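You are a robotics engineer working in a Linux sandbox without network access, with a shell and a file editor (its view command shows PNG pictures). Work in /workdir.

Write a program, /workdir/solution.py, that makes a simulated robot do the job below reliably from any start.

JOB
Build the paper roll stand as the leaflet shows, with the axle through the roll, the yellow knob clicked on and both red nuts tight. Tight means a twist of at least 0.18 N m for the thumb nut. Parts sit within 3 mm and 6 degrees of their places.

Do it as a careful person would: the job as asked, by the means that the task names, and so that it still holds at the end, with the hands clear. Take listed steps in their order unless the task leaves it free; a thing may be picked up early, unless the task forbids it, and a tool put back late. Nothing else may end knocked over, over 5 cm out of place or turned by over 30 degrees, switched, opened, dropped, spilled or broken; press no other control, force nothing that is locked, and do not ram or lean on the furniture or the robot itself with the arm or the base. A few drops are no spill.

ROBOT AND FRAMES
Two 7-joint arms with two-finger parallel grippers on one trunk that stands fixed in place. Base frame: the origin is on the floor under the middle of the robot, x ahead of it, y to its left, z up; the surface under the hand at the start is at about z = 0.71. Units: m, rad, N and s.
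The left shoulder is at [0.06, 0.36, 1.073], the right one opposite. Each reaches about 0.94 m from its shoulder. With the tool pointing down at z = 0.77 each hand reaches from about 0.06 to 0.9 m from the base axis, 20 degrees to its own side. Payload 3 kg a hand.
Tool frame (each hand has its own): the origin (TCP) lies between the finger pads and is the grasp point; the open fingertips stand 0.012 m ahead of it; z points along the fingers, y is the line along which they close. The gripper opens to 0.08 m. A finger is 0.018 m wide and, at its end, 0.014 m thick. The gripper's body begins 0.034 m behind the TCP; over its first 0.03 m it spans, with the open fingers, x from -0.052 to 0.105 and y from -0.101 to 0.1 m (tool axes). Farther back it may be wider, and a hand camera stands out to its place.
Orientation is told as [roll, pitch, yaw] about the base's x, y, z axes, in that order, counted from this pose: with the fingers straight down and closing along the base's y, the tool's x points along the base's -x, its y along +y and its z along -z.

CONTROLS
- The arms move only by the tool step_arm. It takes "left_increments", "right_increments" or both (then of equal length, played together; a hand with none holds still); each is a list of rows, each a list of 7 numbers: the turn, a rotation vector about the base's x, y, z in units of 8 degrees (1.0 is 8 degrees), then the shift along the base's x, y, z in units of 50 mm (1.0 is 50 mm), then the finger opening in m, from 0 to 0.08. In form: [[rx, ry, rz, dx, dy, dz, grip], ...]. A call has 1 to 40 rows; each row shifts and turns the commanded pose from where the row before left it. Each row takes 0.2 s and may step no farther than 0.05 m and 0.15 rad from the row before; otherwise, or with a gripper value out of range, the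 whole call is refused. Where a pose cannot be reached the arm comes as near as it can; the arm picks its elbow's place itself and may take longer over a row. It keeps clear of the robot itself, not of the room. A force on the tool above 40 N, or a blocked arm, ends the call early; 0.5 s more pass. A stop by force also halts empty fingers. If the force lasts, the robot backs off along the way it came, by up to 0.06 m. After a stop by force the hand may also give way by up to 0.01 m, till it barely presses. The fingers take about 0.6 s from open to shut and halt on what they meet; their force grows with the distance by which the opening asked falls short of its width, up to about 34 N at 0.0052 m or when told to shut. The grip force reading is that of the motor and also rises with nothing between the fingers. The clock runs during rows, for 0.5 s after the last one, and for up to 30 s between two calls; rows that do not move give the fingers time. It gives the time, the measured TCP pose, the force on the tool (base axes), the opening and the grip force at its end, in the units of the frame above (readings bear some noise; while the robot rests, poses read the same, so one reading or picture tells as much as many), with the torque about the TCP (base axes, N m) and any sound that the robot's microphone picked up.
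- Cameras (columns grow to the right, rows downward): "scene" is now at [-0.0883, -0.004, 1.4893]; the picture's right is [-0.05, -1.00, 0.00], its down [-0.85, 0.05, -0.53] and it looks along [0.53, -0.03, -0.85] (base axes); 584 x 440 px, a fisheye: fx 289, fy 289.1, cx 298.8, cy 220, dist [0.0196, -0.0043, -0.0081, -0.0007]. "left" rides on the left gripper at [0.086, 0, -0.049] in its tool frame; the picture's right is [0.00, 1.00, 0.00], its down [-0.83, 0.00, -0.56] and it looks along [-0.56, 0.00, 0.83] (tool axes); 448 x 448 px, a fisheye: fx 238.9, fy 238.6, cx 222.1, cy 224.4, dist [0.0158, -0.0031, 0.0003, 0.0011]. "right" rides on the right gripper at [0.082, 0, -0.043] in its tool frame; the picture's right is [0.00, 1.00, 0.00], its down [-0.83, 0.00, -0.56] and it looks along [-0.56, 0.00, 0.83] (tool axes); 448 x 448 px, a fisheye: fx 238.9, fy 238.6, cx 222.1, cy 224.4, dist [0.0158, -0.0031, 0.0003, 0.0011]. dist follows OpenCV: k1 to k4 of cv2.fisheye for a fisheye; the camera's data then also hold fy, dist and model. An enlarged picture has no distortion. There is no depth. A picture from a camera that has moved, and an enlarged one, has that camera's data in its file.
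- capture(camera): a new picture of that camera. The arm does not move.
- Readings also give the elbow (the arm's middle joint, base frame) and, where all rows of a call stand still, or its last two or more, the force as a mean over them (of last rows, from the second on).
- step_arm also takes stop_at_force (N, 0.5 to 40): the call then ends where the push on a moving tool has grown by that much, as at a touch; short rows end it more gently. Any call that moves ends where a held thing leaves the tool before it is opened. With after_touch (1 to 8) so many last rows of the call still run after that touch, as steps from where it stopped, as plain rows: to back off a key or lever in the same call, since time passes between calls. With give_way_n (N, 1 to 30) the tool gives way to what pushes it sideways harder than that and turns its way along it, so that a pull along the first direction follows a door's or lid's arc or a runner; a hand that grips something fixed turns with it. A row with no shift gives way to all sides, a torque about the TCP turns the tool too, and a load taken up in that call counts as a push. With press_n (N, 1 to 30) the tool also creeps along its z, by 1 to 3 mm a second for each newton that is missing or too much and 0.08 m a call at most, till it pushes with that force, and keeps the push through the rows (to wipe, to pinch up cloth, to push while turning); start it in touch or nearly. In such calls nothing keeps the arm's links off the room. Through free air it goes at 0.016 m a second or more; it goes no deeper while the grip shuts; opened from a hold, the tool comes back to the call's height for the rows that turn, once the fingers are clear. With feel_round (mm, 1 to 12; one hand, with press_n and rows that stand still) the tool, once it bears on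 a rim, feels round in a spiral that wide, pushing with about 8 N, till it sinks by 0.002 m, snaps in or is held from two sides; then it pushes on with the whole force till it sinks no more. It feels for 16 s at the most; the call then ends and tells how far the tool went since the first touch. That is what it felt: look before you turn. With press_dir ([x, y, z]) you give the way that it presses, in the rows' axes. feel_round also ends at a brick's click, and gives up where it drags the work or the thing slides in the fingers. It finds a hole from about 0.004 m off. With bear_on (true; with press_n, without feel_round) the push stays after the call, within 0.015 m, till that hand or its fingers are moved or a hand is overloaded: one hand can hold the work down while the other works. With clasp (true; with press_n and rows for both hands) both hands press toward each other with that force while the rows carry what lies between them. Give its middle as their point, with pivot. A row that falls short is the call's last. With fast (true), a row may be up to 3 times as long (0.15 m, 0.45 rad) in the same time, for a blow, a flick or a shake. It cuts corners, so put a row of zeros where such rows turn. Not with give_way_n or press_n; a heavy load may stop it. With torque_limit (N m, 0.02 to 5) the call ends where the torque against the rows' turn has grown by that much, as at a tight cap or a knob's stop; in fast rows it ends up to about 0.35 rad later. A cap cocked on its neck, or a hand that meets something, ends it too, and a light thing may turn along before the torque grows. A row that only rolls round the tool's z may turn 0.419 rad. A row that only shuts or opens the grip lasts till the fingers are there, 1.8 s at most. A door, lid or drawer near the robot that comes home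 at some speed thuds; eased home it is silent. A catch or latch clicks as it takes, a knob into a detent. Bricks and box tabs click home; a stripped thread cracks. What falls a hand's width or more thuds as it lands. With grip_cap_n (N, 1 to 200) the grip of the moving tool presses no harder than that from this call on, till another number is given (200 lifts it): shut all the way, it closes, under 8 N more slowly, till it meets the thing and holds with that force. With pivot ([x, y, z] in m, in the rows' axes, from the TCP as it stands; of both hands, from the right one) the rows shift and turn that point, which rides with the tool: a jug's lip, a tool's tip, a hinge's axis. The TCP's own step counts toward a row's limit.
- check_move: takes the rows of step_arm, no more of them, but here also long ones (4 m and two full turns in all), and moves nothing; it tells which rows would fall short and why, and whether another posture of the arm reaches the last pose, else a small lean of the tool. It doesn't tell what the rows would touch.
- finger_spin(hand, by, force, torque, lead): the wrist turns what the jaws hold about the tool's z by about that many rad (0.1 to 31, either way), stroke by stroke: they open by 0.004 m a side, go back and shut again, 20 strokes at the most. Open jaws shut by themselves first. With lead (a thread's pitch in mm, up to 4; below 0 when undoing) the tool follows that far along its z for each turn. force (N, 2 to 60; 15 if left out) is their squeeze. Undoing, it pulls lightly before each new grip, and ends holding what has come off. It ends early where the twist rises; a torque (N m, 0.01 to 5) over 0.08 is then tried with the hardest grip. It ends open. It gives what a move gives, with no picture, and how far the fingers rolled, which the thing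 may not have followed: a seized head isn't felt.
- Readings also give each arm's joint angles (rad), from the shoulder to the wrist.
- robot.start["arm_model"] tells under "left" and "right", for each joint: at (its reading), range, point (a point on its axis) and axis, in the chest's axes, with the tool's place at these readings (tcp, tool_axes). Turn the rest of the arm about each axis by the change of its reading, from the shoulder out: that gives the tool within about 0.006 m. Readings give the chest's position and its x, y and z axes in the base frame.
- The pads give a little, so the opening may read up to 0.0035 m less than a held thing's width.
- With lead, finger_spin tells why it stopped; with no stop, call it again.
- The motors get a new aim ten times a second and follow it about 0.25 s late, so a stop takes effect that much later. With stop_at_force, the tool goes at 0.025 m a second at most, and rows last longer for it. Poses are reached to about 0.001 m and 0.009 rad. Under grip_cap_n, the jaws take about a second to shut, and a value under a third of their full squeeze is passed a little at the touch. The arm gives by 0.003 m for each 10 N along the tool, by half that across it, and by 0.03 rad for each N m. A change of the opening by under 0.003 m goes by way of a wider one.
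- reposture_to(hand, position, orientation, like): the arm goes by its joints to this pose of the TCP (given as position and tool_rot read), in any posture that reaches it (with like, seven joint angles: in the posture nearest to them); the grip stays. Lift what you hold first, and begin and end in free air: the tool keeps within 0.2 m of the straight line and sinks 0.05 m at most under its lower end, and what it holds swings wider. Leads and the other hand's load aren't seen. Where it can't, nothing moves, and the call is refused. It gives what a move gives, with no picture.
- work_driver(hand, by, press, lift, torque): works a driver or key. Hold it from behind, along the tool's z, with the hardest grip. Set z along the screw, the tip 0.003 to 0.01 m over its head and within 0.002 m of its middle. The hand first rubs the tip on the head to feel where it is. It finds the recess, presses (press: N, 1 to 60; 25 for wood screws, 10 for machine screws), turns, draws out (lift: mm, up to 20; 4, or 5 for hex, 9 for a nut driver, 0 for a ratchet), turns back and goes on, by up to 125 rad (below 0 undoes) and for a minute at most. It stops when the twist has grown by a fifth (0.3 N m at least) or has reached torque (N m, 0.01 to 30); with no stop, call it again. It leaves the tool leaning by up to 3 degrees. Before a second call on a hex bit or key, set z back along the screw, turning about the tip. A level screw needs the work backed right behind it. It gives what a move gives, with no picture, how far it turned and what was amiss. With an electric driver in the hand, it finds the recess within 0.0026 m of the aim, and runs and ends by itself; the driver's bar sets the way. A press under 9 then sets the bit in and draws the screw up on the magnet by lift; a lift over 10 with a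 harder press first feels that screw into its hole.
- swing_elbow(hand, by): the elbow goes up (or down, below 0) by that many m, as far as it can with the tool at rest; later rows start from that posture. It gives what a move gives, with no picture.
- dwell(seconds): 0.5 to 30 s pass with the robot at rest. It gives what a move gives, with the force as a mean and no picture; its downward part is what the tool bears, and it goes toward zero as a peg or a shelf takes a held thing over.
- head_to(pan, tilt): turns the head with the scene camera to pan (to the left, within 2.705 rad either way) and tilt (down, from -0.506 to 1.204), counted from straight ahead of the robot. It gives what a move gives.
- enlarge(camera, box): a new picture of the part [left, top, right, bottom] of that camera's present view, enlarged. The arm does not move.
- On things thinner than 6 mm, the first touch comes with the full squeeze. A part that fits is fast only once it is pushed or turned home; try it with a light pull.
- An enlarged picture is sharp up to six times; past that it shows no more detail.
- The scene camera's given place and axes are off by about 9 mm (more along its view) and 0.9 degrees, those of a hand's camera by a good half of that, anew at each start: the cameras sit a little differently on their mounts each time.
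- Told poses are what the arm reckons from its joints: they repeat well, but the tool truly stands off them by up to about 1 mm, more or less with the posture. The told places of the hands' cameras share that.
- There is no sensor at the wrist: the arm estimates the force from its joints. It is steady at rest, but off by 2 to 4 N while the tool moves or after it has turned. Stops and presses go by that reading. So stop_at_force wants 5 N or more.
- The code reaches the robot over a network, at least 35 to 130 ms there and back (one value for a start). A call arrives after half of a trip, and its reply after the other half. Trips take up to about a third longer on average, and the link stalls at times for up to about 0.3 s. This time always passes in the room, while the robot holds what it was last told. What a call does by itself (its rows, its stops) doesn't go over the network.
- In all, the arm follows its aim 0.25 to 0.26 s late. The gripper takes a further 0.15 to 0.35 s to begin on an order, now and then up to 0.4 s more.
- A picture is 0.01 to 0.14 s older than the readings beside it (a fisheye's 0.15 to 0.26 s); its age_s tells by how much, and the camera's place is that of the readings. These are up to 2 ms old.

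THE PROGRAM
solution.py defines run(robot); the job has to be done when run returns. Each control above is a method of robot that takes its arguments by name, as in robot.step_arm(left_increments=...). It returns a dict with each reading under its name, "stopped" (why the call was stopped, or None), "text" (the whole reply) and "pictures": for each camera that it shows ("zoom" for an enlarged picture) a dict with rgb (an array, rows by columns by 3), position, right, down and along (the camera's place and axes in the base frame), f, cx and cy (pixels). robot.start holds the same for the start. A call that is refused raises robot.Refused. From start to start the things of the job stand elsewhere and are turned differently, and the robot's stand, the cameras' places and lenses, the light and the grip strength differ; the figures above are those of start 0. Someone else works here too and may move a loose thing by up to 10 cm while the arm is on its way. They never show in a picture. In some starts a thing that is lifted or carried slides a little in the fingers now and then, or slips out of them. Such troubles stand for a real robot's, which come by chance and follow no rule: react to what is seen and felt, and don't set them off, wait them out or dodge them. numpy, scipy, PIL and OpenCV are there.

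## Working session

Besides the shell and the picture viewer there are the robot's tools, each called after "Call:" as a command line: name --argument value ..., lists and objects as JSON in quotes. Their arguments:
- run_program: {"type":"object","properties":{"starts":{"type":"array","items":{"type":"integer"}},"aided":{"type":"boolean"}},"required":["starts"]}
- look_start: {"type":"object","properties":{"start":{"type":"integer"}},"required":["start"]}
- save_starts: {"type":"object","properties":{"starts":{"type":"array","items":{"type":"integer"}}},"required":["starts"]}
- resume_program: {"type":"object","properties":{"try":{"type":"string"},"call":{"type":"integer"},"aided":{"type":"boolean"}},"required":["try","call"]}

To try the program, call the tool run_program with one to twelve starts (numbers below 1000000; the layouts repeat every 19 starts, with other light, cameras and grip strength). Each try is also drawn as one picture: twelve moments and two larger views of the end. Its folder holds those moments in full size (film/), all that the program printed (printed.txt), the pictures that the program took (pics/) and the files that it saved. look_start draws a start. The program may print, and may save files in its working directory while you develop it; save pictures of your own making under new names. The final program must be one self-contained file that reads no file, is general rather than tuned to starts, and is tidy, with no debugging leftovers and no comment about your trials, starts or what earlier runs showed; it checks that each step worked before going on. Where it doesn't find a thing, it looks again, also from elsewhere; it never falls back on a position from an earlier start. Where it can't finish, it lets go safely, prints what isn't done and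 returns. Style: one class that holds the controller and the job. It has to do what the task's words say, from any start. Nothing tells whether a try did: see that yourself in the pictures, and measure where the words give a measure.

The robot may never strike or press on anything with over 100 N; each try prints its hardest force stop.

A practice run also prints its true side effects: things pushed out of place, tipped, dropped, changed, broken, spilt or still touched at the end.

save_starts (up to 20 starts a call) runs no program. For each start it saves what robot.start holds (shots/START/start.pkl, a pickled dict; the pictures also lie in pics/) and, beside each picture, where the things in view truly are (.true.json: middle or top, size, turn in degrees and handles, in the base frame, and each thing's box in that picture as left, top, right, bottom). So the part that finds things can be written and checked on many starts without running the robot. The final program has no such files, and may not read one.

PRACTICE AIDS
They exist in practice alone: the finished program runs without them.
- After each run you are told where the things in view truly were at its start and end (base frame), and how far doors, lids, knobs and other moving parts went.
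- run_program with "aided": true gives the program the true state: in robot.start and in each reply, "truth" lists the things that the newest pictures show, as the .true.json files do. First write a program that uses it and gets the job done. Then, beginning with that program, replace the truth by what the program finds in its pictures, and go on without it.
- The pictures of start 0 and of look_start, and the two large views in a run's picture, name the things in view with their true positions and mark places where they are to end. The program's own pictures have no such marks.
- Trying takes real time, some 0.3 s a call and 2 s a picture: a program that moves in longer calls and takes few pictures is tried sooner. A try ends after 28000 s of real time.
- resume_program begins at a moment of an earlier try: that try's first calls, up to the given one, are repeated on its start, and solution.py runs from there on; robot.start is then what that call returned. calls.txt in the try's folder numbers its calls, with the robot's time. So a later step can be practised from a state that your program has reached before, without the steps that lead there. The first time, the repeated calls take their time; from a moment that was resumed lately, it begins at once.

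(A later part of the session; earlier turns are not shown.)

```bash
cd /workdir && cat src/10_head.py src/20_body.py
```

```text
"""Builds the paper roll stand with two arms, following the leaflet's seven steps.

Every part is known by its shape. The hand cameras are calibrated on the board, parts are located by
fitting their edges to pictures, and a held part is measured against its seat before it is put in.
Poses are 4 x 4 matrices in metres; shapes are given in millimetres and angles in degrees.
"""
from contextlib import suppress
from functools import cache
from itertools import product
from types import SimpleNamespace

import cv2
import numpy as np
from scipy.ndimage import gaussian_filter1d, maximum_filter
from scipy.spatial.transform import Rotation

MM = 0.001
TABLE = 0.71
HANDS = ("left", "right")
OTHER = {"left": "right", "right": "left"}
SIDE = {"left": 1, "right": -1}
SHOULDER = {hand: np.array([0.06, 0.36 * side]) for hand, side in SIDE.items()}
NEAR = 0.36  # nearer than this to its shoulder, a hand is cramped
OPEN = 0.08
POSTURE = [-0.6, -0.41, 0.0, 2.48, 0.0, 1.33, 0.0]  # the joint angles of a parked arm
WRIST = 150  # how far a hand turns to either side of its middle
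GIVE = 0.0003  # how far the arm yields along the fingers for each newton
SEEN = 0.62  # the share of a part's edges that a picture has to bear out


# ---------------------------------------------------------------- geometry

def at(x=0.0, y=0.0, z=0.0):
    pose = np.eye(4)
    pose[:3, 3] = x, y, z
    return pose


def turn(axis, degrees):
    pose = np.eye(4)
    pose[:3, :3] = Rotation.from_euler(axis, degrees, degrees=True).as_matrix()
    return pose


def down(yaw=0.0, lean=0.0):
    """Fingers down, camera toward -x, then leaned (above 0 the camera rises) and turned."""
    return turn("z", yaw) @ turn("y", lean) @ np.diag([-1.0, 1.0, -1.0, 1.0])


def inv(pose):
    return np.linalg.inv(pose)


def carry(pose, points):
    return np.asarray(points, float) @ pose[:3, :3].T + pose[:3, 3]


def unit(vectors):
    return vectors / np.maximum(np.linalg.norm(vectors, axis=-1, keepdims=True), 1e-12)


def nudge(twist):
    """The pose made of a shift and a rotation vector."""
    pose = at(*twist[:3])
    pose[:3, :3] = Rotation.from_rotvec(twist[3:]).as_matrix()
    return pose


def rotvec(pose):
    return Rotation.from_matrix(pose[:3, :3]).as_rotvec()


def apart(a, b):
    """Distance and angle between two poses."""
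    return np.linalg.norm(a[:3, 3] - b[:3, 3]), np.degrees(np.linalg.norm(rotvec(inv(a) @ b)))


def wrap(degrees):
    return (degrees + 180.0) % 360.0 - 180.0


def yaw_of(pose):
    return np.degrees(np.arctan2(pose[1, 0], pose[0, 0]))


def level(pose):
    """The same place and heading with the z axis upright."""
    return at(*pose[:3, 3]) @ turn("z", yaw_of(pose))


def raised(pose, height):
    return at(z=height - pose[2, 3]) @ pose


def squares(points):
    """The indices of points in a map of 200 by 200 squares of 1 cm."""
    return tuple(np.clip(((points[:, :2] + [0.5, 1.0]) * 100).astype(int), 0, 199).T)


def doubt(x, y, z, roll, pitch, yaw):
    """Standard deviations of a pose along and about its own axes, from mm and degrees."""
    return np.r_[np.array([x, y, z]) * MM, np.radians([roll, pitch, yaw])]


# ---------------------------------------------------------------- shapes

def box(x0, x1, y0, y1, z0, z1, hole=False):
    low, high = np.array([x0, y0, z0]) * MM, np.array([x1, y1, z1]) * MM
    return SimpleNamespace(middle=(low + high) / 2, half=np.abs(high - low) / 2, axis=None, hole=hole)


def rod(axis, start, end, radius, offset=(0, 0, 0), hole=False):
    middle, half = np.array(offset, float), np.full(3, float(radius))
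    middle[axis], half[axis] = (start + end) / 2, (end - start) / 2
    return SimpleNamespace(middle=middle * MM, half=half * MM, axis=axis, hole=hole, radius=radius * MM)


def tray(length, width):
    x, y = length / 2, width / 2
    return [box(-x, x, -y, y, 0, 11), box(5 - x, x - 5, 5 - y, y - 5, 4, 11, hole=True)]


def hand_solids(opening):
    """The room that the fingers close on, the hand's camera, the gripper and the wrist in the tool frame."""
    y = opening / MM / 2
    solids = [box(-9, 9, -y, y, -6, 12), box(75, 107, -15, 15, -72, -34), box(-20, 20, -102, 102, -108, -37),
              box(-9, 9, -100, 100, -37, -34), box(-52, -32, -17, 17, -80, -45), rod(2, -260, -108, 46)]
    for s in (-1, 1):
        solids += [box(-9, 9, s * y, s * (y + 14), -6, 12), box(-10, 10, s * (y + 8), s * (y + 20), -18, -6),
                   box(-10.5, 10.5, s * (y + 12), s * (y + 26), -34, -18)]
    return solids


def shape(colour, rest, period, solids):
    """rest: usual height of the shape's origin over the table; period: the turn that maps it on itself."""
    return SimpleNamespace(colour=colour, rest=rest * MM, period=period, solids=solids)


# Long parts lie along their x axis and are gripped along y. Origins: the middle of the board's top, a side
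# piece's shoulder, the inner face of the axle's head, the roll's middle, and the underside of all others.
SLOT_X, SLOT_Y, STUD_X, STUD_Y = 115, 35, 125, -52
SHAPES = {
    "board": shape("wood", 20, 360, [box(-150, 150, -75, 75, -20, 0)] + [
        solid for s in (-1, 1) for solid in (
            box(s * SLOT_X - 6.5, s * SLOT_X + 6.5, SLOT_Y - 20.5, SLOT_Y + 20.5, -16, 0, hole=True),
            rod(2, 0, 22, 3, (s * STUD_X, STUD_Y, 0)))]),
    "fork": shape("teal", 10, 360, [box(-14.8, 0, -20, 20, -5.9, 5.9), box(0, 81.8, -27, 27, -5.9, 5.9),
                                    box(81.8, 93.7, -20, 20, -5.9, 5.9), box(39, 94, -6.5, 6.5, -6, 6, hole=True)]),
    "axle": shape("wood", 19, 360, [rod(0, -20, -17, 11), rod(0, -17, 0, 14), rod(0, 0, 260.7, 6)]),
    "roll": shape("white", 32, 180, [rod(0, -105, 105, 28), rod(0, -105, 105, 11, hole=True)]),
    "knob": shape("yellow", 0, 0, [rod(2, 0, 18, 14), rod(2, 18, 21, 11), rod(2, 0, 13, 6.3, hole=True)]),
    "ledge": shape("white", 11, 180, [box(-135, 135, -29, 29, 0, 10)] + [
        solid for s in (-1, 1) for solid in (
            box(s * SLOT_X - 7, s * SLOT_X + 7, -21, 21, 0, 10, hole=True), box(-98, 98, s * 23, s * 29, 10, 16))]),
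    "bar": shape("teal", 11, 180, [box(-140, 140, -11, 11, 0, 10)] + [
        rod(2, 0, 10, 3.8, (s * STUD_X, 0, 0), hole=True) for s in (-1, 1)]),
    "nut": shape("red", 0, 0, [rod(2, 0, 4, 7.5), rod(2, 4, 16, 13.7), rod(2, 0, 16, 3.25, hole=True)]),
    "large tray": shape("black", 0, 180, tray(330, 310)),
    "small tray": shape("black", 0, 180, tray(210, 220)),
}
# How wide each part is between the fingers, and at what height and places along it it can be gripped.
GRIPS = {"fork": (54, 8.5, (16, 40, 65)), "axle": (28, 2, (-11.5,)), "roll": (56, 3, (0, -40, 40, -80, 80)),
         "ledge": (58, 14, (0, -40, 40, -80, 80, -120, 120)), "bar": (22, 14, (0, -50, 50, -100, 100)),
         "knob": (28, 16, (0,)), "nut": (27, 16, (0,))}
LEANS = (-22, 50)  # how far a hand can lean when it is down on the table
AXLE, AXLE_Z, AXLE_X = 0.261, 0.045, 0.124  # the shaft's length and height, and the places of head and knob
ROLL_Z, LEDGE_Z, PRONG_Z, STUD_Z = 0.0415, 0.082, 0.094, 0.022  # heights over the board
FORKS, NUTS, SMALL = ("fork1", "fork2"), ("nut1", "nut2"), ("knob", "nut1", "nut2")
STROKES = {"right": (55, -17), "left": (17, -55)}  # the hand's turns at its stud that keep it off the stand
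BOARD, LYING, LOOSE = doubt(3, 3, 0.3, 0.1, 0.1, 1), doubt(3, 3, 2, 1, 1, 2), doubt(3, 3, 3, 3, 3, 3)
RESTING, ALONG = doubt(3, 3, 0.2, 0.1, 0.1, 2), doubt(2, 0.5, 0.5, 0.1, 0.1, 0.1)
HELD, SLID = doubt(2, 1.2, 2, 0.5, 1.5, 0.5), doubt(5, 1, 5, 0.3, 7, 0.3)  # in the axes of the holding tool
ENDS = [[-SLOT_X * MM, 0, 0], [SLOT_X * MM, 0, 0]]
YAWS = sorted(range(-180, 180, 15), key=abs)
FORK_GRASPS = [at(0.077) @ turn("y", -90) @ turn("z", yaw) for yaw in (180, 0)]
HEAD_GRASP = at(-0.0165) @ down(0, -30)  # on the axle's head, clear of the side piece
ROLL_GRASP = at(-0.003, 0, 0.003) @ down(0, 10)  # where roll and axle balance, the camera over the side piece


def shape_of(name):
    return SHAPES[name.rstrip("12")]


def width_of(name):
    return GRIPS[name.rstrip("12")][0] * MM


def centre_of(name):
    ends = np.array([solid.middle + s * solid.half for solid in shape_of(name).solids for s in (-1, 1)])
    return (ends.min(0) + ends.max(0)) / 2


def ways_to_lie(name, pose):
    """Poses with the same middle in which a dropped part may have come to rest."""
    if name in SMALL:
        turns = [turn("y", 180)] + [turn("z", yaw) @ turn("y", 90) for yaw in range(0, 360, 30)]
    else:
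        turns = [turn(axis, angle) for axis in "xy" for angle in (-17, 17)] + [turn("x", 180)] * (name == "ledge")
    return [level(pose @ at(*centre_of(name))) @ tilt @ at(*-centre_of(name)) for tilt in [at(), *turns]]


def grasps_of(name, pose):
    """All grasps of a part that lies so, in its frame; those of a tumbled nut or knob allow to tip it up."""
    if name in SMALL:
        yaws = YAWS if abs(pose[2, 2]) > 0.7 else [yaw_of(pose @ turn("y", -90)) + flip for flip in (0, 180)]
        tools = [at(*carry(pose, centre_of(name))) @ down(yaw, lean) @ at(z=-0.004) for lean in LEANS for yaw in yaws]
        return sorted((inv(pose) @ tool for tool in tools), key=lambda grasp: setting_lean(name, inv(grasp))[1])
    _, height, places = GRIPS[name.rstrip("12")]
    return [turn("x", 180 * (pose[2, 2] < 0)) @ at(x * MM, 0, height * MM) @ down(yaw, lean)
            for lean in (0, 30) for x in places for yaw in (0, 180)]


def setting_lean(name, in_hand):
    """The hand's lean that best sets a held part down the right way up, and the tilt that is left."""
    lean = np.degrees(np.arctan2(in_hand[0, 2], -in_hand[2, 2]))
    lean = (lean + 70) % 180 - 70 if name in FORKS else wrap(lean - 14) + 14
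    return np.clip(lean, *LEANS), round(abs(lean - np.clip(lean, *LEANS)))


def span(solid, origin, rays):
    """Where rays enter and leave a box or rod; entry lies beyond exit for a miss."""
    start = origin - solid.middle
    safe = np.where(np.abs(rays) < 1e-9, 1e-9, rays)
    a, b = (-solid.half - start) / safe, (solid.half - start) / safe
    enter, leave = np.minimum(a, b).max(1), np.maximum(a, b).min(1)
    if solid.axis is not None:
        flat = np.arange(3) != solid.axis
        s, d = start[flat], safe[:, flat]
        square = (d * d).sum(1)
        middle = -(d @ s) / square
        reach = middle ** 2 - (s @ s - solid.radius ** 2) / square
        half = np.sqrt(np.maximum(reach, 0))
        enter = np.maximum(enter, np.where(reach > 0, middle - half, np.inf))
        leave = np.minimum(leave, middle + half)
    return enter, leave


def cast(solids, origin, targets):
    """How far the rays from origin toward the targets go before they meet the solids."""
    rays = unit(targets - origin)
    enter, leave = np.array([span(solid, origin, rays) for solid in solids]).transpose(1, 0, 2)
    hole = np.array([solid.hole for solid in solids])
    first = np.where(hole[:, None], leave, enter)
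    within = (first[:, None] + 1e-6 > enter) & (first[:, None] + 1e-6 < leave)
    return np.where(within[:, ~hole].any(1) & ~within[:, hole].any(1) & (first > 0), first, 9.0).min(0)


def distance(solids, points):
    """Signed distance of points from the solids."""
    result = np.full(len(points), np.inf)
    for solid in sorted(solids, key=lambda s: s.hole):
        offset = points - solid.middle
        over = np.abs(offset) - solid.half
        if solid.axis is not None:
            radial = np.linalg.norm(np.delete(offset, solid.axis, 1), axis=1) - solid.radius
            over = np.c_[over[:, solid.axis], radial]
        gap = np.linalg.norm(np.maximum(over, 0), axis=1) + np.minimum(over.max(1), 0)
        result = np.maximum(result, -gap) if solid.hole else np.minimum(result, gap)
    return result


def outline(solids, eye=(1, 1, 1), step=0.006):
    """Points on the solids' edges and the steps between them, with the flanks of rods as seen from eye."""
    points, directions = [], []

    def line(middle, axis, half):
        count = int(np.clip(2 * half / step, 3, 250))
        steps = np.linspace(-1, 1, count) * max(half - 0.0015, half * 0.4)
        points.append(middle + np.outer(steps, np.eye(3)[axis]))
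        directions.append(np.tile(np.eye(3)[axis] * 2 * half / count, (count, 1)))

    for solid in solids:
        if solid.axis is None:
            for axis in range(3):
                for signs in ((-1, -1), (-1, 1), (1, -1), (1, 1)):
                    line(solid.middle + np.insert(signs, axis, 0) * solid.half, axis, solid.half[axis])
            continue
        along, u, v = np.roll(np.eye(3), -solid.axis, 0)
        angles = np.linspace(0, 2 * np.pi, int(np.clip(2 * np.pi * solid.radius / step, 16, 120)), endpoint=False)
        ring = np.outer(np.cos(angles), u) + np.outer(np.sin(angles), v)
        for s in (-1, 1):
            points.append(solid.middle + s * solid.half * along + solid.radius * ring)
            directions.append(np.cross(along, ring) * solid.radius * angles[1])
        eu, ev = (eye - solid.middle) @ u, (eye - solid.middle) @ v
        if not solid.hole and np.hypot(eu, ev) > solid.radius and solid.half[solid.axis] > 0.002:
            for angle in np.arctan2(ev, eu) + np.array([-1, 1]) * np.arccos(solid.radius / np.hypot(eu, ev)):
                flank = solid.middle + solid.radius * (np.cos(angle) * u + np.sin(angle) * v)
                line(flank, solid.axis, solid.half[solid.axis])
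    return np.vstack(points), np.vstack(directions)


@cache
def points_of(name):
    return outline(shape_of(name).solids)[0]


def visible_edges(solids, eye, points, directions):
    """Those edge points that show from eye: place, direction, sideways direction and whether on the
    silhouette, where the sideways direction points away from the part."""
    reach = np.linalg.norm(points - eye, axis=1)
    across = np.cross(directions, points - eye)
    facing = np.linalg.norm(across, axis=1) / reach / np.linalg.norm(directions, axis=1)
    across = unit(across)
    step = 0.0003
    middle, plus, minus = (cast(solids, eye, points + s * step * across) for s in (0, 1, -1))
    silhouette = (plus > 8) != (minus > 8)
    crease = (plus < 8) & (minus < 8) & (np.abs(plus + minus - 2 * reach) > step)
    keep = (silhouette | crease) & (middle > reach - 0.0005) & (facing > 0.05)
    keep &= np.minimum(plus, minus) < reach + 0.004
    across[minus > 8] *= -1
    return points[keep], directions[keep], across[keep], silhouette[keep]


# ---------------------------------------------------------------- pictures

def project(lens, camera, points):
    """Pixels of base-frame points; points far off the axis land outside the picture."""
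    local = carry(inv(camera), points)
    if "dist" in lens:
        radius = np.maximum(np.hypot(local[:, 0], local[:, 1]), 1e-9)
        angle = np.arctan2(radius, local[:, 2])
        scale = angle * np.polyval([*lens["dist"][::-1], 1.0], np.minimum(angle, 1.2) ** 2) / radius
    else:
        scale = 1 / np.maximum(local[:, 2], 1e-4)
    return local[:, :2] * scale[:, None] * [lens["f"], lens.get("fy", lens["f"])] + [lens["cx"], lens["cy"]]
< truncated lines 326-616 >
...       return -np.dot(self.reading[hand + "_contact_force"], self.tool(hand)[:3, 2])

    # ------------------------------------------------------------ seeing

    @staticmethod
    def told_camera(picture):
        pose = at(*picture["position"])
        pose[:3, :3] = Rotation.from_matrix(np.c_[picture["right"], picture["down"], picture["along"]]).as_matrix()
        return pose

    def camera(self, view):
        return view.told @ self.correction[view.hand]

    def facing(self, hand, point, reach, yaw, tilt):
        """The tool pose whose camera looks at point from reach away, tilt off the vertical."""
        pose = down(yaw, 34 - tilt)
        camera = pose @ self.mount[hand] @ self.correction[hand]
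        return at(*(point - reach * camera[:3, 2] - camera[:3, 3])) @ pose

    def look(self, hand, points=None, margin=0.012):
        """A picture by a hand's camera, enlarged around the points if they are close enough together."""
        picture = None
        if points is not None:
            lens, camera = self.lens[hand], self.tool(hand) @ self.mount[hand] @ self.correction[hand]
            pixels = np.clip(project(lens, camera, points), 0, 447)
            pad = margin * lens["f"] / np.linalg.norm(points - camera[:3, 3], axis=1).min()
            half = max(np.ptp(pixels, axis=0).max() / 2 + pad, 38)
            if half < 150:
                middle = np.clip((pixels.min(0) + pixels.max(0)) / 2, half, 447 - half)
                frame = [int(v) for v in (*(middle - half), *(middle + half))]
                picture = self.robot.enlarge(camera=hand, box=frame)["pictures"]["zoom"]
        if picture is None:
            picture = self.robot.capture(camera=hand)["pictures"][hand]
        rgb = np.asarray(picture["rgb"])
        return SimpleNamespace(
            hand=hand, lens=picture, told=self.told_camera(picture), rgb=rgb, contrast=contrast_image(rgb),
            hands=[(hand_solids(self.opening(h))[1:], self.tool(h), h) for h in HANDS])

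    def corners(self, name):
        return carry(self.where[name], points_of(name))

    @staticmethod
    def unhidden(view, camera, points, name, poses):
        """Which points of a part are hidden neither by a hand nor by another part."""
        clear = np.ones(len(points), bool)
        eye = camera[:3, 3]
        screens = [(solids[1:] if hand == view.hand else solids, pose, 0.0012)
                   for solids, pose, hand in view.hands]
        screens += [(shape_of(other).solids, pose, 0.0004) for other, pose in poses.items()
                    if other != name and "tray" not in other]
        reach = np.linalg.norm(points - eye, axis=1)
        for solids, pose, margin in screens:
            grown = [SimpleNamespace(**{**vars(s), "half": s.half + (-margin if s.hole else margin)}) for s in solids]
            if not any(s.hole for s in solids):
                solids = grown
            clear &= cast(solids, carry(inv(pose), eye), carry(inv(pose), points)) > reach - margin
        return clear

    def edge_evidence(self, view, camera, name, poses, frame, search):
        """For each edge point of a part: the picture's edges across it, and how it shifts with frame and camera."""
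        form, pose = shape_of(name), poses[name]
        eye = carry(inv(pose), camera[:3, 3])
        framed = in_picture(view.lens, camera, carry(pose, points_of(name)))
        if framed.sum() < 4:
            return None
        spacing = 5 * np.median(np.linalg.norm(points_of(name)[framed] - eye, axis=1)) / view.lens["f"]
        local, along = outline(form.solids, eye, min(spacing, 0.005))
        inside = in_picture(view.lens, camera, carry(pose, local))
        local, along, across, silhouette = visible_edges(form.solids, eye, local[inside], along[inside])
        keep = self.unhidden(view, camera, carry(pose, local), name, poses)
        if keep.sum() < 4:
            return None
        local, along, across, silhouette = local[keep], along[keep], across[keep], silhouette[keep]
        points = carry(pose, local)
        pixels = project(view.lens, camera, points)
        slope = np.stack([project(view.lens, camera, points + 1e-5 * axis) - pixels for axis in np.eye(3)], 2) / 1e-5
        tangent = np.einsum("nij,nj->ni", slope, along @ pose[:3, :3].T)
        length, tangent = np.minimum(np.linalg.norm(tangent, axis=1) / 4, 1), unit(tangent)
        normal = tangent[:, ::-1] * [1, -1]
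        pull = np.einsum("ni,nij->nj", normal, slope)
        outward = np.sign(np.einsum("nj,nj->n", pull, across @ pose[:3, :3].T))[:, None]
        normal, pull = normal * outward, pull * outward
        scale = np.linalg.norm(pull, axis=1)

        reach = int(np.clip(search * np.median(scale), 5, 70)) + 3
        offsets = np.arange(-reach, reach + 0.25, 0.5)
        lines = pixels[:, None] + offsets[:, None] * normal[:, None]
        profile = sum(sample(view.contrast, lines + k * tangent[:, None]) for k in (-1.5, 0, 1.5)) / 3
        step = np.linalg.norm(gaussian_filter1d(profile, 1.4, axis=1, order=1), axis=2) * 2
        before, after = np.roll(step, 1, 1), np.roll(step, -1, 1)
        peak = (step > before) & (step >= after) & (np.abs(offsets) < reach - 2)
        peak &= ((lines > 1) & (lines < 446)).all(2)
        places = offsets + 0.25 * (after - before) / np.maximum(2 * step - before - after, 1e-9)
        strength = peak * step ** 2 / (step ** 2 + 0.025 ** 2)
        strength *= step / np.maximum(maximum_filter(step, (1, 9)), 1e-9)
        like = likeness(sample(view.rgb, lines), form.colour)
        inner, outer = np.roll(like, 4, 1), np.roll(like, -4, 1)
        beyond = 1 - 0.6 * outer * (form.colour not in ("white", "black"))
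        strength *= np.where(silhouette[:, None], (0.15 + 0.85 * inner) * beyond, 0.6 * np.maximum(inner, outer))

        by_part, by_camera = pull @ frame[:3, :3], pull @ camera[:3, :3]
        return SimpleNamespace(
            view=view, name=name, seen=keep.mean() * framed.mean(), pixels=pixels, scale=scale, silhouette=silhouette,
            length=length, offsets=offsets, places=np.where(peak, places, 0), strength=strength,
            filled=like[silhouette, 2 * reach - 5], facing=(pull @ pose[:3, :2] / scale[:, None]) ** 2,
            part=np.c_[by_part, np.cross(carry(inv(frame), points), by_part)],
            camera=-np.c_[by_camera, np.cross(carry(inv(camera), points), by_camera)])

    @staticmethod
    def best_guess(evidence, spread, blur):
        """The most promising of many poses drawn around the expected one."""
        draws = np.random.default_rng(0).normal(size=(2500, 6)) * np.linspace(0, 1.3, 2500)[:, None] ** 0.5
        score = -0.0012 * (draws ** 2).sum(1) * (1 + sum(e.length.sum() for e in evidence))
        for e in evidence:
            width = max(blur * np.median(e.scale), 1.0) * 2
            table = gaussian_filter1d(e.strength, width, axis=1, mode="constant") * width * 2.5
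            index = np.rint(((draws * spread) @ e.part.T - e.offsets[0]) * 2).astype(int)
            score += np.minimum(table, 1)[np.arange(len(table)), np.clip(index, 0, len(e.offsets) - 1)] @ e.length
        return draws[score.argmax()] * spread

    def fit(self, views, spreads, search=0.008, calibrate=False):
        """Adjusts the poses of parts, within their spreads, until their edges lie on those of the pictures.

        The first view sets the frame, the others may be off a little; calibrate adjusts the cameras' mounts too.
        A held part is adjusted about its tool's axes. Returns for each part the share of its edges borne out."""
        poses = dict(self.where)
        spreads = dict(spreads)
        names = list(spreads)
        frames = {**poses, **{name: self.tool(hand) for hand, name in self.held.items()}}
        for view in views:
            spreads[id(view)] = doubt(1, 1, 1, 0.2, 0.2, 0.2) * (0.4 if calibrate else 0.01 if view is views[0] else 1)
            if calibrate:
                spreads[view.hand] = doubt(5, 5, 15, 0.8, 0.8, 0.8)
        slot = {key: slice(6 * i, 6 * i + 6) for i, key in enumerate(spreads)}
        prior = np.concatenate(list(spreads.values()))
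        total = np.zeros(len(prior))
        for stage, blurs in enumerate((np.geomspace(search / 2.5, search / 6, 6),
                                       np.geomspace(search / 5, 0.0005, 7), np.geomspace(0.0006, 0.0002, 5))):
            evidence = []
            self.follow(poses, names)
            for view in views:
                camera = self.camera(view) @ nudge(total[slot[id(view)]] + (calibrate and total[slot[view.hand]]))
                evidence += filter(None, (self.edge_evidence(view, camera, name, poses, frames[name] @ nudge(
                    total[slot[name]]), search / (1, 2, 5)[stage]) for name in names))
            self.evidence = evidence
            if not evidence:
                return dict.fromkeys(names, 0.0)
            change = np.zeros(len(prior))
            if stage == 0 and not calibrate:
                blurs = blurs[3:]
                for name in names:
                    change[slot[name]] = self.best_guess([e for e in evidence if e.name == name],
                                                         spreads[name], search / 6)
            for blur in blurs:
                matrix, vector = np.diag(prior ** -2.0), -total * prior ** -2.0
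                for e in evidence:
                    slopes = np.zeros((len(e.scale), len(prior)))
                    slopes[:, slot[e.name]], slopes[:, slot[id(e.view)]] = e.part, e.camera
                    if calibrate:
                        slopes[:, slot[e.view.hand]] = e.camera
                    width = np.maximum(blur * e.scale, 0.9)
                    votes = e.strength * np.exp(-0.5 * ((e.places - (slopes @ change)[:, None]) / width[:, None]) ** 2)
                    e.trust = votes.sum(1) / (votes.sum(1) + 0.08)
                    target = (votes * e.places).sum(1) / (votes.sum(1) + 1e-12)
                    weight = e.trust * e.length / (0.6 * width) ** 2 * min(1.0, 80 / e.length.sum())
                    matrix += slopes.T @ (slopes * weight[:, None])
                    vector += slopes.T @ (weight * target)
                change = np.linalg.solve(matrix, vector)
            total += change
            for name in names:
                poses[name] = frames[name] @ nudge(total[slot[name]]) @ inv(frames[name]) @ self.where[name]
        self.where.update(self.follow(poses, names))
        for hand in {view.hand for view in views if calibrate}:
            self.correction[hand] = self.correction[hand] @ nudge(total[slot[hand]])
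        for hand, name in self.held.items():
            if name in names:
                self.in_hand[hand] = inv(self.tool(hand)) @ self.where[name]
        return {name: self.agreement([e for e in evidence if e.name == name]) for name in names}

    def follow(self, poses, loose=()):
        """Puts each part that sits in or on another where that one is."""
        for name, (carrier, seat) in self.mounted.items():
            if name not in (*loose, *self.held.values()) and carrier in poses:
                poses[name] = poses[carrier] @ seat
        return poses

    @staticmethod
    def agreement(evidence):
        """The share of edges that are borne out; it counts less if those that face one way are not."""
        def share(weigh, benefit=0.0):
            weights = [e.length * weigh(e) for e in evidence]
            borne = sum(e.trust @ w for e, w in zip(evidence, weights))
            return (borne + benefit) / (sum(w.sum() for w in weights) + benefit + 0.5)

        weakest = min(share(lambda e: e.facing[:, axis] * (0.4 + 0.6 * e.silhouette), 2.0) for axis in (0, 1))
        return min((share(lambda e: 1) + share(lambda e: e.silhouette)) / 2, weakest + 0.15)

    def candidates(self, view, name, height):
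        """Likely poses of a part that lies at that height, from a top view made of the picture."""
        form, cell, middle, reach = shape_of(name), 0.003, view.told[:2, 3] + [0.1, 0], 0.45
        above = np.array([0.0003, 0.0002, 3.0])
        points, along, across, silhouette = visible_edges(form.solids, above, *outline(form.solids, above, cell))
        length = np.linalg.norm(along[:, :2], axis=1)
        edge, rim = length / length.sum(), length * silhouette / (length * silhouette).sum()
        top, centre = np.median(points[:, 2]), centre_of(name) * [1, 1, 0]
        points = points - centre
        extent = np.linalg.norm(points[:, :2], axis=1).max() + 0.012
        ticks = np.arange(-(reach + extent), reach + extent, cell)
        x, y = np.meshgrid(middle[0] + ticks, middle[1] + ticks)
        ground = np.stack([x, y, np.full_like(x, height + top)], 2)
        camera = self.camera(view)
        pixels = project(view.lens, camera, ground.reshape(-1, 3)).reshape(*x.shape, 2)
        seen = ((pixels > 2) & (pixels < 445)).all(2).astype(np.float32)
        soft = max(0.35 * cell * view.lens["f"] / (camera[2, 3] - TABLE), 0.3)
        contrast = sample(cv2.GaussianBlur(view.contrast, (0, 0), soft), pixels)
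        gx, gy = (cv2.Sobel(contrast, cv2.CV_32F, *order, scale=0.125) for order in ((1, 0), (0, 1)))
        power = (gx ** 2 + gy ** 2).sum(2) + 0.03 ** 2
        layers = [cv2.GaussianBlur(layer * seen, (0, 0), 0.8) for layer in (
            (gx ** 2 - gy ** 2).sum(2) / power, 2 * (gx * gy).sum(2) / power,
            likeness(sample(view.rgb, pixels), form.colour))]

        half = int(extent / cell)
        best, best_yaw = np.full(x.shape, -9.0, np.float32), np.zeros(x.shape)
        for yaw in np.arange(0, form.period or 1, 2 if extent > 0.11 else 5):
            spot, normal = carry(turn("z", yaw), points)[:, :2], carry(turn("z", yaw), across)[:, :2]
            kernels = np.zeros((3, 2 * half + 1, 2 * half + 1), np.float32)
            marks = [(0, 0, (normal[:, 0] ** 2 - normal[:, 1] ** 2) * edge),
                     (1, 0, 2 * normal[:, 0] * normal[:, 1] * edge), (2, -0.004, rim), (2, 0.006, -0.6 * rim)]
            for layer, shift, weights in marks:
                column, row = (np.rint((spot + shift * normal) / cell).astype(int) + half).T
                np.add.at(kernels[layer], (row, column), weights)
            score = sum(cv2.filter2D(layer, -1, kernel, borderType=cv2.BORDER_CONSTANT)
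                        for layer, kernel in zip(layers, kernels))
            best_yaw[score > best] = yaw
            best = np.maximum(best, score)
        best[np.hypot(x - middle[0], y - middle[1]) > reach] = -9
        peaks = np.argwhere((best == maximum_filter(best, 7)) & (best > 0.35))
        peaks = [p for p in map(tuple, peaks) if not self.occupied(name, camera[:3, 3], ground[p])]
        return [at(x[p], y[p], height) @ turn("z", best_yaw[p] + flip) @ at(*-centre)
                for p in sorted(peaks, key=lambda p: -best[p])[:3] for flip in (0, 180)[:1 + (form.period == 360)]]
```

```bash
cd /workdir && sed -n 322,360p src/10_head.py; sed -n 1,260p src/20_body.py
```

```text
        scale = angle * np.polyval([*lens["dist"][::-1], 1.0], np.minimum(angle, 1.2) ** 2) / radius
    else:
        scale = 1 / np.maximum(local[:, 2], 1e-4)
    return local[:, :2] * scale[:, None] * [lens["f"], lens.get("fy", lens["f"])] + [lens["cx"], lens["cy"]]


def in_picture(lens, camera, points):
    pixels = project(lens, camera, points)
    lit = "dist" not in lens or np.linalg.norm(pixels - [lens["cx"], lens["cy"]], axis=1) < 245
    return ((pixels > 4) & (pixels < 443)).all(1) & lit


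def sample(image, pixels):
    pixels = pixels.astype(np.float32)
    return cv2.remap(image, pixels[..., 0], pixels[..., 1], cv2.INTER_LINEAR, borderMode=cv2.BORDER_REPLICATE)


def ramp(value, low, high):
    return np.clip((value - low) / (high - low), 0, 1)


def likeness(rgb, colour):
    """How much each pixel looks like a part's colour, from 0 to 1."""
    hue, saturation, value = cv2.split(cv2.cvtColor(rgb.astype(np.float32) / 255, cv2.COLOR_RGB2HSV))
    if colour == "white":
        return ramp(saturation, 0.42, 0.28) * ramp(value, 0.2, 0.4)
    if colour == "black":
        return ramp(value, 0.42, 0.22)
    middle, width, pale = {"wood": (32, 14, 0.24), "teal": (186, 22, 0.36),
                           "red": (2, 13, 0.5), "yellow": (50, 9, 0.6)}[colour]
    return (ramp(np.abs(wrap(hue - middle)), width + 7, width) * ramp(saturation, pale - 0.09, pale + 0.09)
            * ramp(saturation * value, 0.03, 0.07))


def contrast_image(rgb):
    """Brightness and colour channels in which a step counts alike in light and in shade."""
    light = np.log(cv2.GaussianBlur(rgb.astype(np.float32), (0, 0), 0.7) + 40)
    return light @ np.array([[0.33, 1.0, -0.5], [0.33, 0.0, 1.0], [0.33, -1.0, -0.5]], np.float32)


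class StandBuilder:
    """The controller and the job."""

    def __init__(self, robot):
        self.robot = robot
        self.reading = robot.start
        self.lens = {hand: robot.start["pictures"][hand] for hand in HANDS}
        self.aim = {hand: self.tool(hand) for hand in HANDS}
        self.mount = {hand: inv(self.tool(hand)) @ self.told_camera(self.lens[hand]) for hand in HANDS}
        self.correction = {hand: np.eye(4) for hand in HANDS}
        self.grip = {hand: OPEN for hand in HANDS}
        self.held = {hand: None for hand in HANDS}
        self.in_hand = {}  # each held part's pose in the tool frame
        self.entry = {}  # the tool pose from which it is being put in
        self.where = {}
        self.home = {}  # where each part lay at first
        self.mounted = {}  # part: what it sits on, and its pose on that
        self.doubted = set()  # parts that have to be looked for
        self.mistaken = []  # places where something else was taken for a part
        self.evidence = []

    # ------------------------------------------------------------ moving

    def tool(self, hand):
        angles = np.degrees(self.reading[hand + "_tool_rot"])
        return at(*self.reading[hand + "_position"]) @ turn("xyz", angles) @ down()

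    def opening(self, hand):
        return self.reading[hand + "_opening"]

    def lost(self, hand):
        return self.held[hand] is not None and self.opening(hand) < 0.015

    def note(self, reply):
        self.reading = reply
        for hand, name in self.held.items():
            if name:
                self.where[name] = self.tool(hand) @ self.in_hand[hand]
                self.where.update({rider: self.where[name] @ seat for rider, seat in self.riders(name).items()})
        return reply

    def riders(self, name):
        return {rider: seat for rider, (carrier, seat) in self.mounted.items() if carrier == name}

    def carried(self):
        return [part for name in self.held.values() if name for part in (name, *self.riders(name))]

    @staticmethod
    def heading(hand, pose):
        """Splits a tool pose into a turn about the vertical, unwound as the wrist allows, and a lean."""
        _, _, z, w = Rotation.from_matrix((pose @ down())[:3, :3]).as_quat()
        outward = np.degrees(np.arctan2(*(pose[:2, 3] - SHOULDER[hand])[::-1]))
        middle = outward - 45 * SIDE[hand] * (1 - max(pose[2, 0], 0) ** 2)
        yaw = middle + wrap(np.degrees(2 * np.arctan2(z, w)) - middle)
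        return yaw, rotvec(pose @ down() @ turn("z", -yaw)), abs(yaw - middle)

    def legs(self, hand, start, goal, step, count=None):
        """Poses on a straight way from start to goal, at most step apart."""
        (yaw0, lean0, _), (yaw1, lean1, _) = self.heading(hand, start), self.heading(hand, goal)
        if abs(wrap(yaw1 - yaw0)) < 25:
            yaw1 = yaw0 + wrap(yaw1 - yaw0)
        angle = np.radians(abs(yaw1 - yaw0)) + np.linalg.norm(lean1 - lean0)
        count = count or int(max(apart(start, goal)[0], angle * 0.3) / step) + 1
        return [nudge(np.r_[start[:3, 3] + t * (goal[:3, 3] - start[:3, 3]), lean0 + t * (lean1 - lean0)])
                @ down(yaw0 + t * (yaw1 - yaw0)) for t in np.arange(1, count + 1) / count]

    def route(self, hand, goals, step):
        poses = [self.aim[hand]]
        for goal in goals:
            poses += self.legs(hand, poses[-1], goal, step)
        return poses[1:]

    def rows(self, hand, poses):
        """The rows that lead through these poses; a number among them sets the finger opening."""
        rows, before = [], self.aim[hand]
        for pose in poses:
            if np.isscalar(pose):
                self.grip[hand], pose = pose, before
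            rows.append([*(np.degrees(rotvec(pose @ inv(before))) / 8).tolist(),
                         *((pose[:3, 3] - before[:3, 3]) / 0.05).tolist(), float(self.grip[hand])])
            before = pose
        return rows

    def play(self, routes, **options):
        """Runs the hands along their poses together; tells whether nothing stopped them."""
        length = max(map(len, routes.values()))
        for first in range(0, length, 40):
            part = {hand: (poses + poses[-1:] * length)[first:min(first + 40, length)]
                    for hand, poses in routes.items()}
            rows = {hand + "_increments": self.rows(hand, poses) for hand, poses in part.items()}
            stopped = self.note(self.robot.step_arm(**rows, **options))["stopped"]
            for hand, poses in part.items():
                self.aim[hand] = self.tool(hand) if stopped else poses[-1]
            if "left the tool" in (stopped or "") or any(map(self.lost, HANDS)):
                raise RuntimeError("a part slipped out of the fingers")
            if stopped:
                return False
        return True

    def move(self, hand, *goals, speed=0.2, settle=2):
        """A move through free air; it has to arrive."""
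        poses = self.route(hand, goals, speed * 0.2)
        arrived = self.play({hand: poses + poses[-1:] * settle})
        off, angle = apart(self.tool(hand), goals[-1])
        if arrived and settle and 1 < max(off / 0.001, angle) < 15:
            self.aim[hand] = self.tool(hand)
            arrived = self.play({hand: self.route(hand, goals[-1:], 0.02) + [goals[-1]] * 2})
            off, angle = apart(self.tool(hand), goals[-1])
        if not arrived or off > 0.004 or angle > 2.5:
            self.aim[hand] = self.tool(hand)
            raise RuntimeError(f"the {hand} hand did not arrive ({self.reading['stopped'] or 'it fell short'})")

    def reaches(self, hand, *goals):
        """Whether the hand can follow a way through these poses."""
        poses = self.route(hand, goals, 0.04)
        rows = self.rows(hand, poses[::-(len(poses) // 40 + 1)][::-1])
        return "fall short" not in self.robot.check_move(**{hand + "_increments": rows})["text"]

    def set_grip(self, hand, opening):
        self.play({hand: [opening, self.aim[hand], self.aim[hand]]}, grip_cap_n=200)

    def hull(self, hand, pose):
        """Points on a hand and on what it holds, with the tool at that pose."""
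        points = outline(hand_solids(self.opening(hand)), step=0.008)[0]
        if name := self.held[hand]:
            load = [carry(seat, points_of(part)) for part, seat in {name: at(), **self.riders(name)}.items()]
            points = np.vstack([points, carry(self.in_hand[hand], np.vstack(load))])
        return carry(pose, points)

    def clearance(self, hand, pose, ignore=()):
        """How near a hand and what it holds would come to the parts that lie around.

        To a hand that has no business at the stand, the parts on that count as a little larger."""
        points, solids = self.hull(hand, pose), hand_solids(self.opening(hand))
        other, shy = OTHER[hand], 0.006 * {"board", *self.mounted}.isdisjoint(ignore)
        gaps = [points[:, 2].min() - TABLE + 0.01,
                distance(hand_solids(self.opening(other)), carry(inv(self.tool(other)), points)).min() - 0.01]
        for name, place in self.where.items():
            if name not in (*ignore, *self.carried()) and apart(place, pose)[0] < 0.5:
                gap = min(distance(shape_of(name).solids, carry(inv(place), points)).min(),
                          distance(solids, carry(inv(pose), self.corners(name))).min())
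                gaps.append(gap - shy * (name in self.riders("board")))
        return min(gaps)

    def way_over(self, hand, goal):
        """Up, across above everything on the table, and down to the goal.

        The way bends round the room by the shoulder, which a hand can enter only low down. There, and with a nut
        or the knob, which should not fall far, it goes only as high as the things along it demand."""
        start, shoulder, small = self.aim[hand], SHOULDER[hand], self.held[hand] in SMALL
        if apart(start, goal)[0] < 0.02 and apart(start, goal)[1] < 10:
            return [goal]
        skyline = np.full((200, 200), TABLE + 0.01)
        for points in map(self.corners, set(self.where) - set(self.carried())):
            patch = cv2.convexHull(np.column_stack(squares(points)[::-1]).astype(np.int32))
            skyline = np.maximum(skyline, cv2.fillConvexPoly(np.zeros_like(skyline), patch, points[:, 2].max()))
        skyline = maximum_filter(skyline, 7)
        way, heights = [start, *self.legs(hand, start, goal, 0.036)], []
        radii = np.array([np.linalg.norm(pose[:2, 3] - shoulder) for pose in way])
        steps = 0.03 * np.arange(len(way))
        wider = np.maximum(radii, np.minimum(np.minimum(radii[0] + steps, radii[-1] + steps[::-1]), NEAR))
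        way = [at(*unit(pose[:2, 3] - shoulder) * more) @ pose for pose, more in zip(way, wider - radii)]
        for pose, radius in zip(way, wider):
            hull = self.hull(hand, pose)
            ground = skyline[squares(hull)] if small or radius < NEAR - 0.01 else max(skyline.max(), TABLE + 0.06)
            heights.append(pose[2, 3] + (0.015 if small else 0.025) + (ground - hull[:, 2]).max())
        least = np.minimum([pose[2, 3] for pose in way], start[2, 3] if small else np.inf)
        return [*map(raised, way, np.maximum(maximum_filter(heights, 3), least)), goal]

    def twist(self, hand):
        """How far an arm has wound up about its shoulder, in rad; a wrist that is bent back counts fourfold."""
        angles = self.reading[hand + "_joint angles"]
        return max(abs(angles[2]), -4 * angles[5])

    @staticmethod
    def parking_place(hand, bearing=POSTURE[0], reach=NEAR, height=1.06):
        return at(*SHOULDER[hand], height) @ turn("z", -SIDE[hand] * np.degrees(bearing)) @ at(reach) @ down(0, 15)

    def parked(self, hand):
        return apart(self.tool(hand), self.parking_place(hand))[0] < 0.005 and self.twist(hand) < 0.6

    def go(self, hand, goal):
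        """Takes a hand to a pose; an arm that cannot follow, or winds up, starts afresh from its parking place."""
        self.entry.pop(hand, None)
        small = self.held[hand] in SMALL
        if not self.parked(hand) and self.reaches(hand, *(way := self.way_over(hand, goal))):
            self.move(hand, *way, speed=0.1 if small else 0.2)
            if small or self.twist(hand) < 1.7 or np.linalg.norm(goal[:2, 3] - SHOULDER[hand]) < NEAR:
                return
        self.park(hand)
        if not self.reaches(hand, *(way := self.way_over(hand, goal))):
            raise RuntimeError(f"the {hand} hand has no way to get there")
        self.move(hand, *way)

    def park(self, hand):
        """Takes a hand up and to its side and unwinds the arm; one that is wound far up unwinds further in."""
        def ways():
            start = self.aim[hand]
            outward = at(*SHOULDER[hand] + 0.45 * unit(start[:2, 3] - SHOULDER[hand]), 0.95) @ inv(at(*start[:3, 3]))
            for post in (place, outward @ start, *(self.parking_place(hand, bearing, 0.45) for bearing in (0.1, 0.6))):
                if self.reaches(hand, *(way := self.way_over(hand, post))):
                    yield way
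            yield [at(z=0.1) @ self.aim[hand]]

        self.entry.pop(hand, None)
        if self.parked(hand):
            return
        place = self.parking_place(hand)
        angles = Rotation.from_matrix((place @ down())[:3, :3]).as_euler("xyz").tolist()
        for way in ways():
            if not self.play({hand: self.route(hand, way, 0.04) + way[-1:] * 2}):
                raise RuntimeError(f"the {hand} hand met something")
            with suppress(self.robot.Refused):
                if not self.parked(hand):
                    self.note(self.robot.reposture_to(hand=hand, position=place[:3, 3].tolist(), orientation=angles,
                                                      like=POSTURE))
                    self.aim[hand] = self.tool(hand)
                return
        raise RuntimeError(f"the {hand} arm does not unwind")

    def choose(self, hand, poses, ignore=(), room=0.003):
        if (index := self.best_of(hand, poses, ignore, room)) is None:
            raise RuntimeError(f"the {hand} hand has no way to get there")
        return index

    def best_of(self, hand, poses, ignore=(), room=0.003, back=0.0):
        """The index of the first pose that the hand can take up clear of things, else of the clearest one.

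        It comes to the pose along its fingers, from that far back."""
        poses = {i: pose for i, pose in enumerate(poses) if self.heading(hand, pose)[2] < WRIST}
        gaps = {i: min(room, *(self.clearance(hand, pose @ at(z=-rest), ignore) for rest in {0, back / 2, back}))
                for i, pose in poses.items()}
        free = [i for i in sorted(gaps, key=lambda i: -gaps[i])[:40] if gaps[i] > -0.002]
        while free:
            for i in free:
                if self.reaches(hand, *self.way_over(hand, poses[i] @ at(z=-back)), poses[i]):
                    return i
            if self.parked(hand):
                break
            self.park(hand)
        return None

    def creep(self, hand, goal, speed=0.02, force=9):
        """A slow move that ends at a touch; tells whether it got there untouched."""
        return self.play({hand: self.route(hand, [goal], speed * 0.2) + [goal]}, stop_at_force=force)

    def press(self, hand, force, seconds=2.0, way=(), **options):
        """Pushes along the fingers, on a way and then at rest, and eases off where the tool has got to."""
        way = [self.aim[hand], *way]
        self.play({hand: way + way[-1:] * int(seconds * 5)}, press_n=force, **options)
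        self.aim[hand] = self.tool(hand) @ at(z=self.push(hand) * GIVE)

    def push(self, hand):
        """The force with which the tool presses along its fingers."""
        return -np.dot(self.reading[hand + "_contact_force"], self.tool(hand)[:3, 2])

    # ------------------------------------------------------------ seeing

    @staticmethod
```

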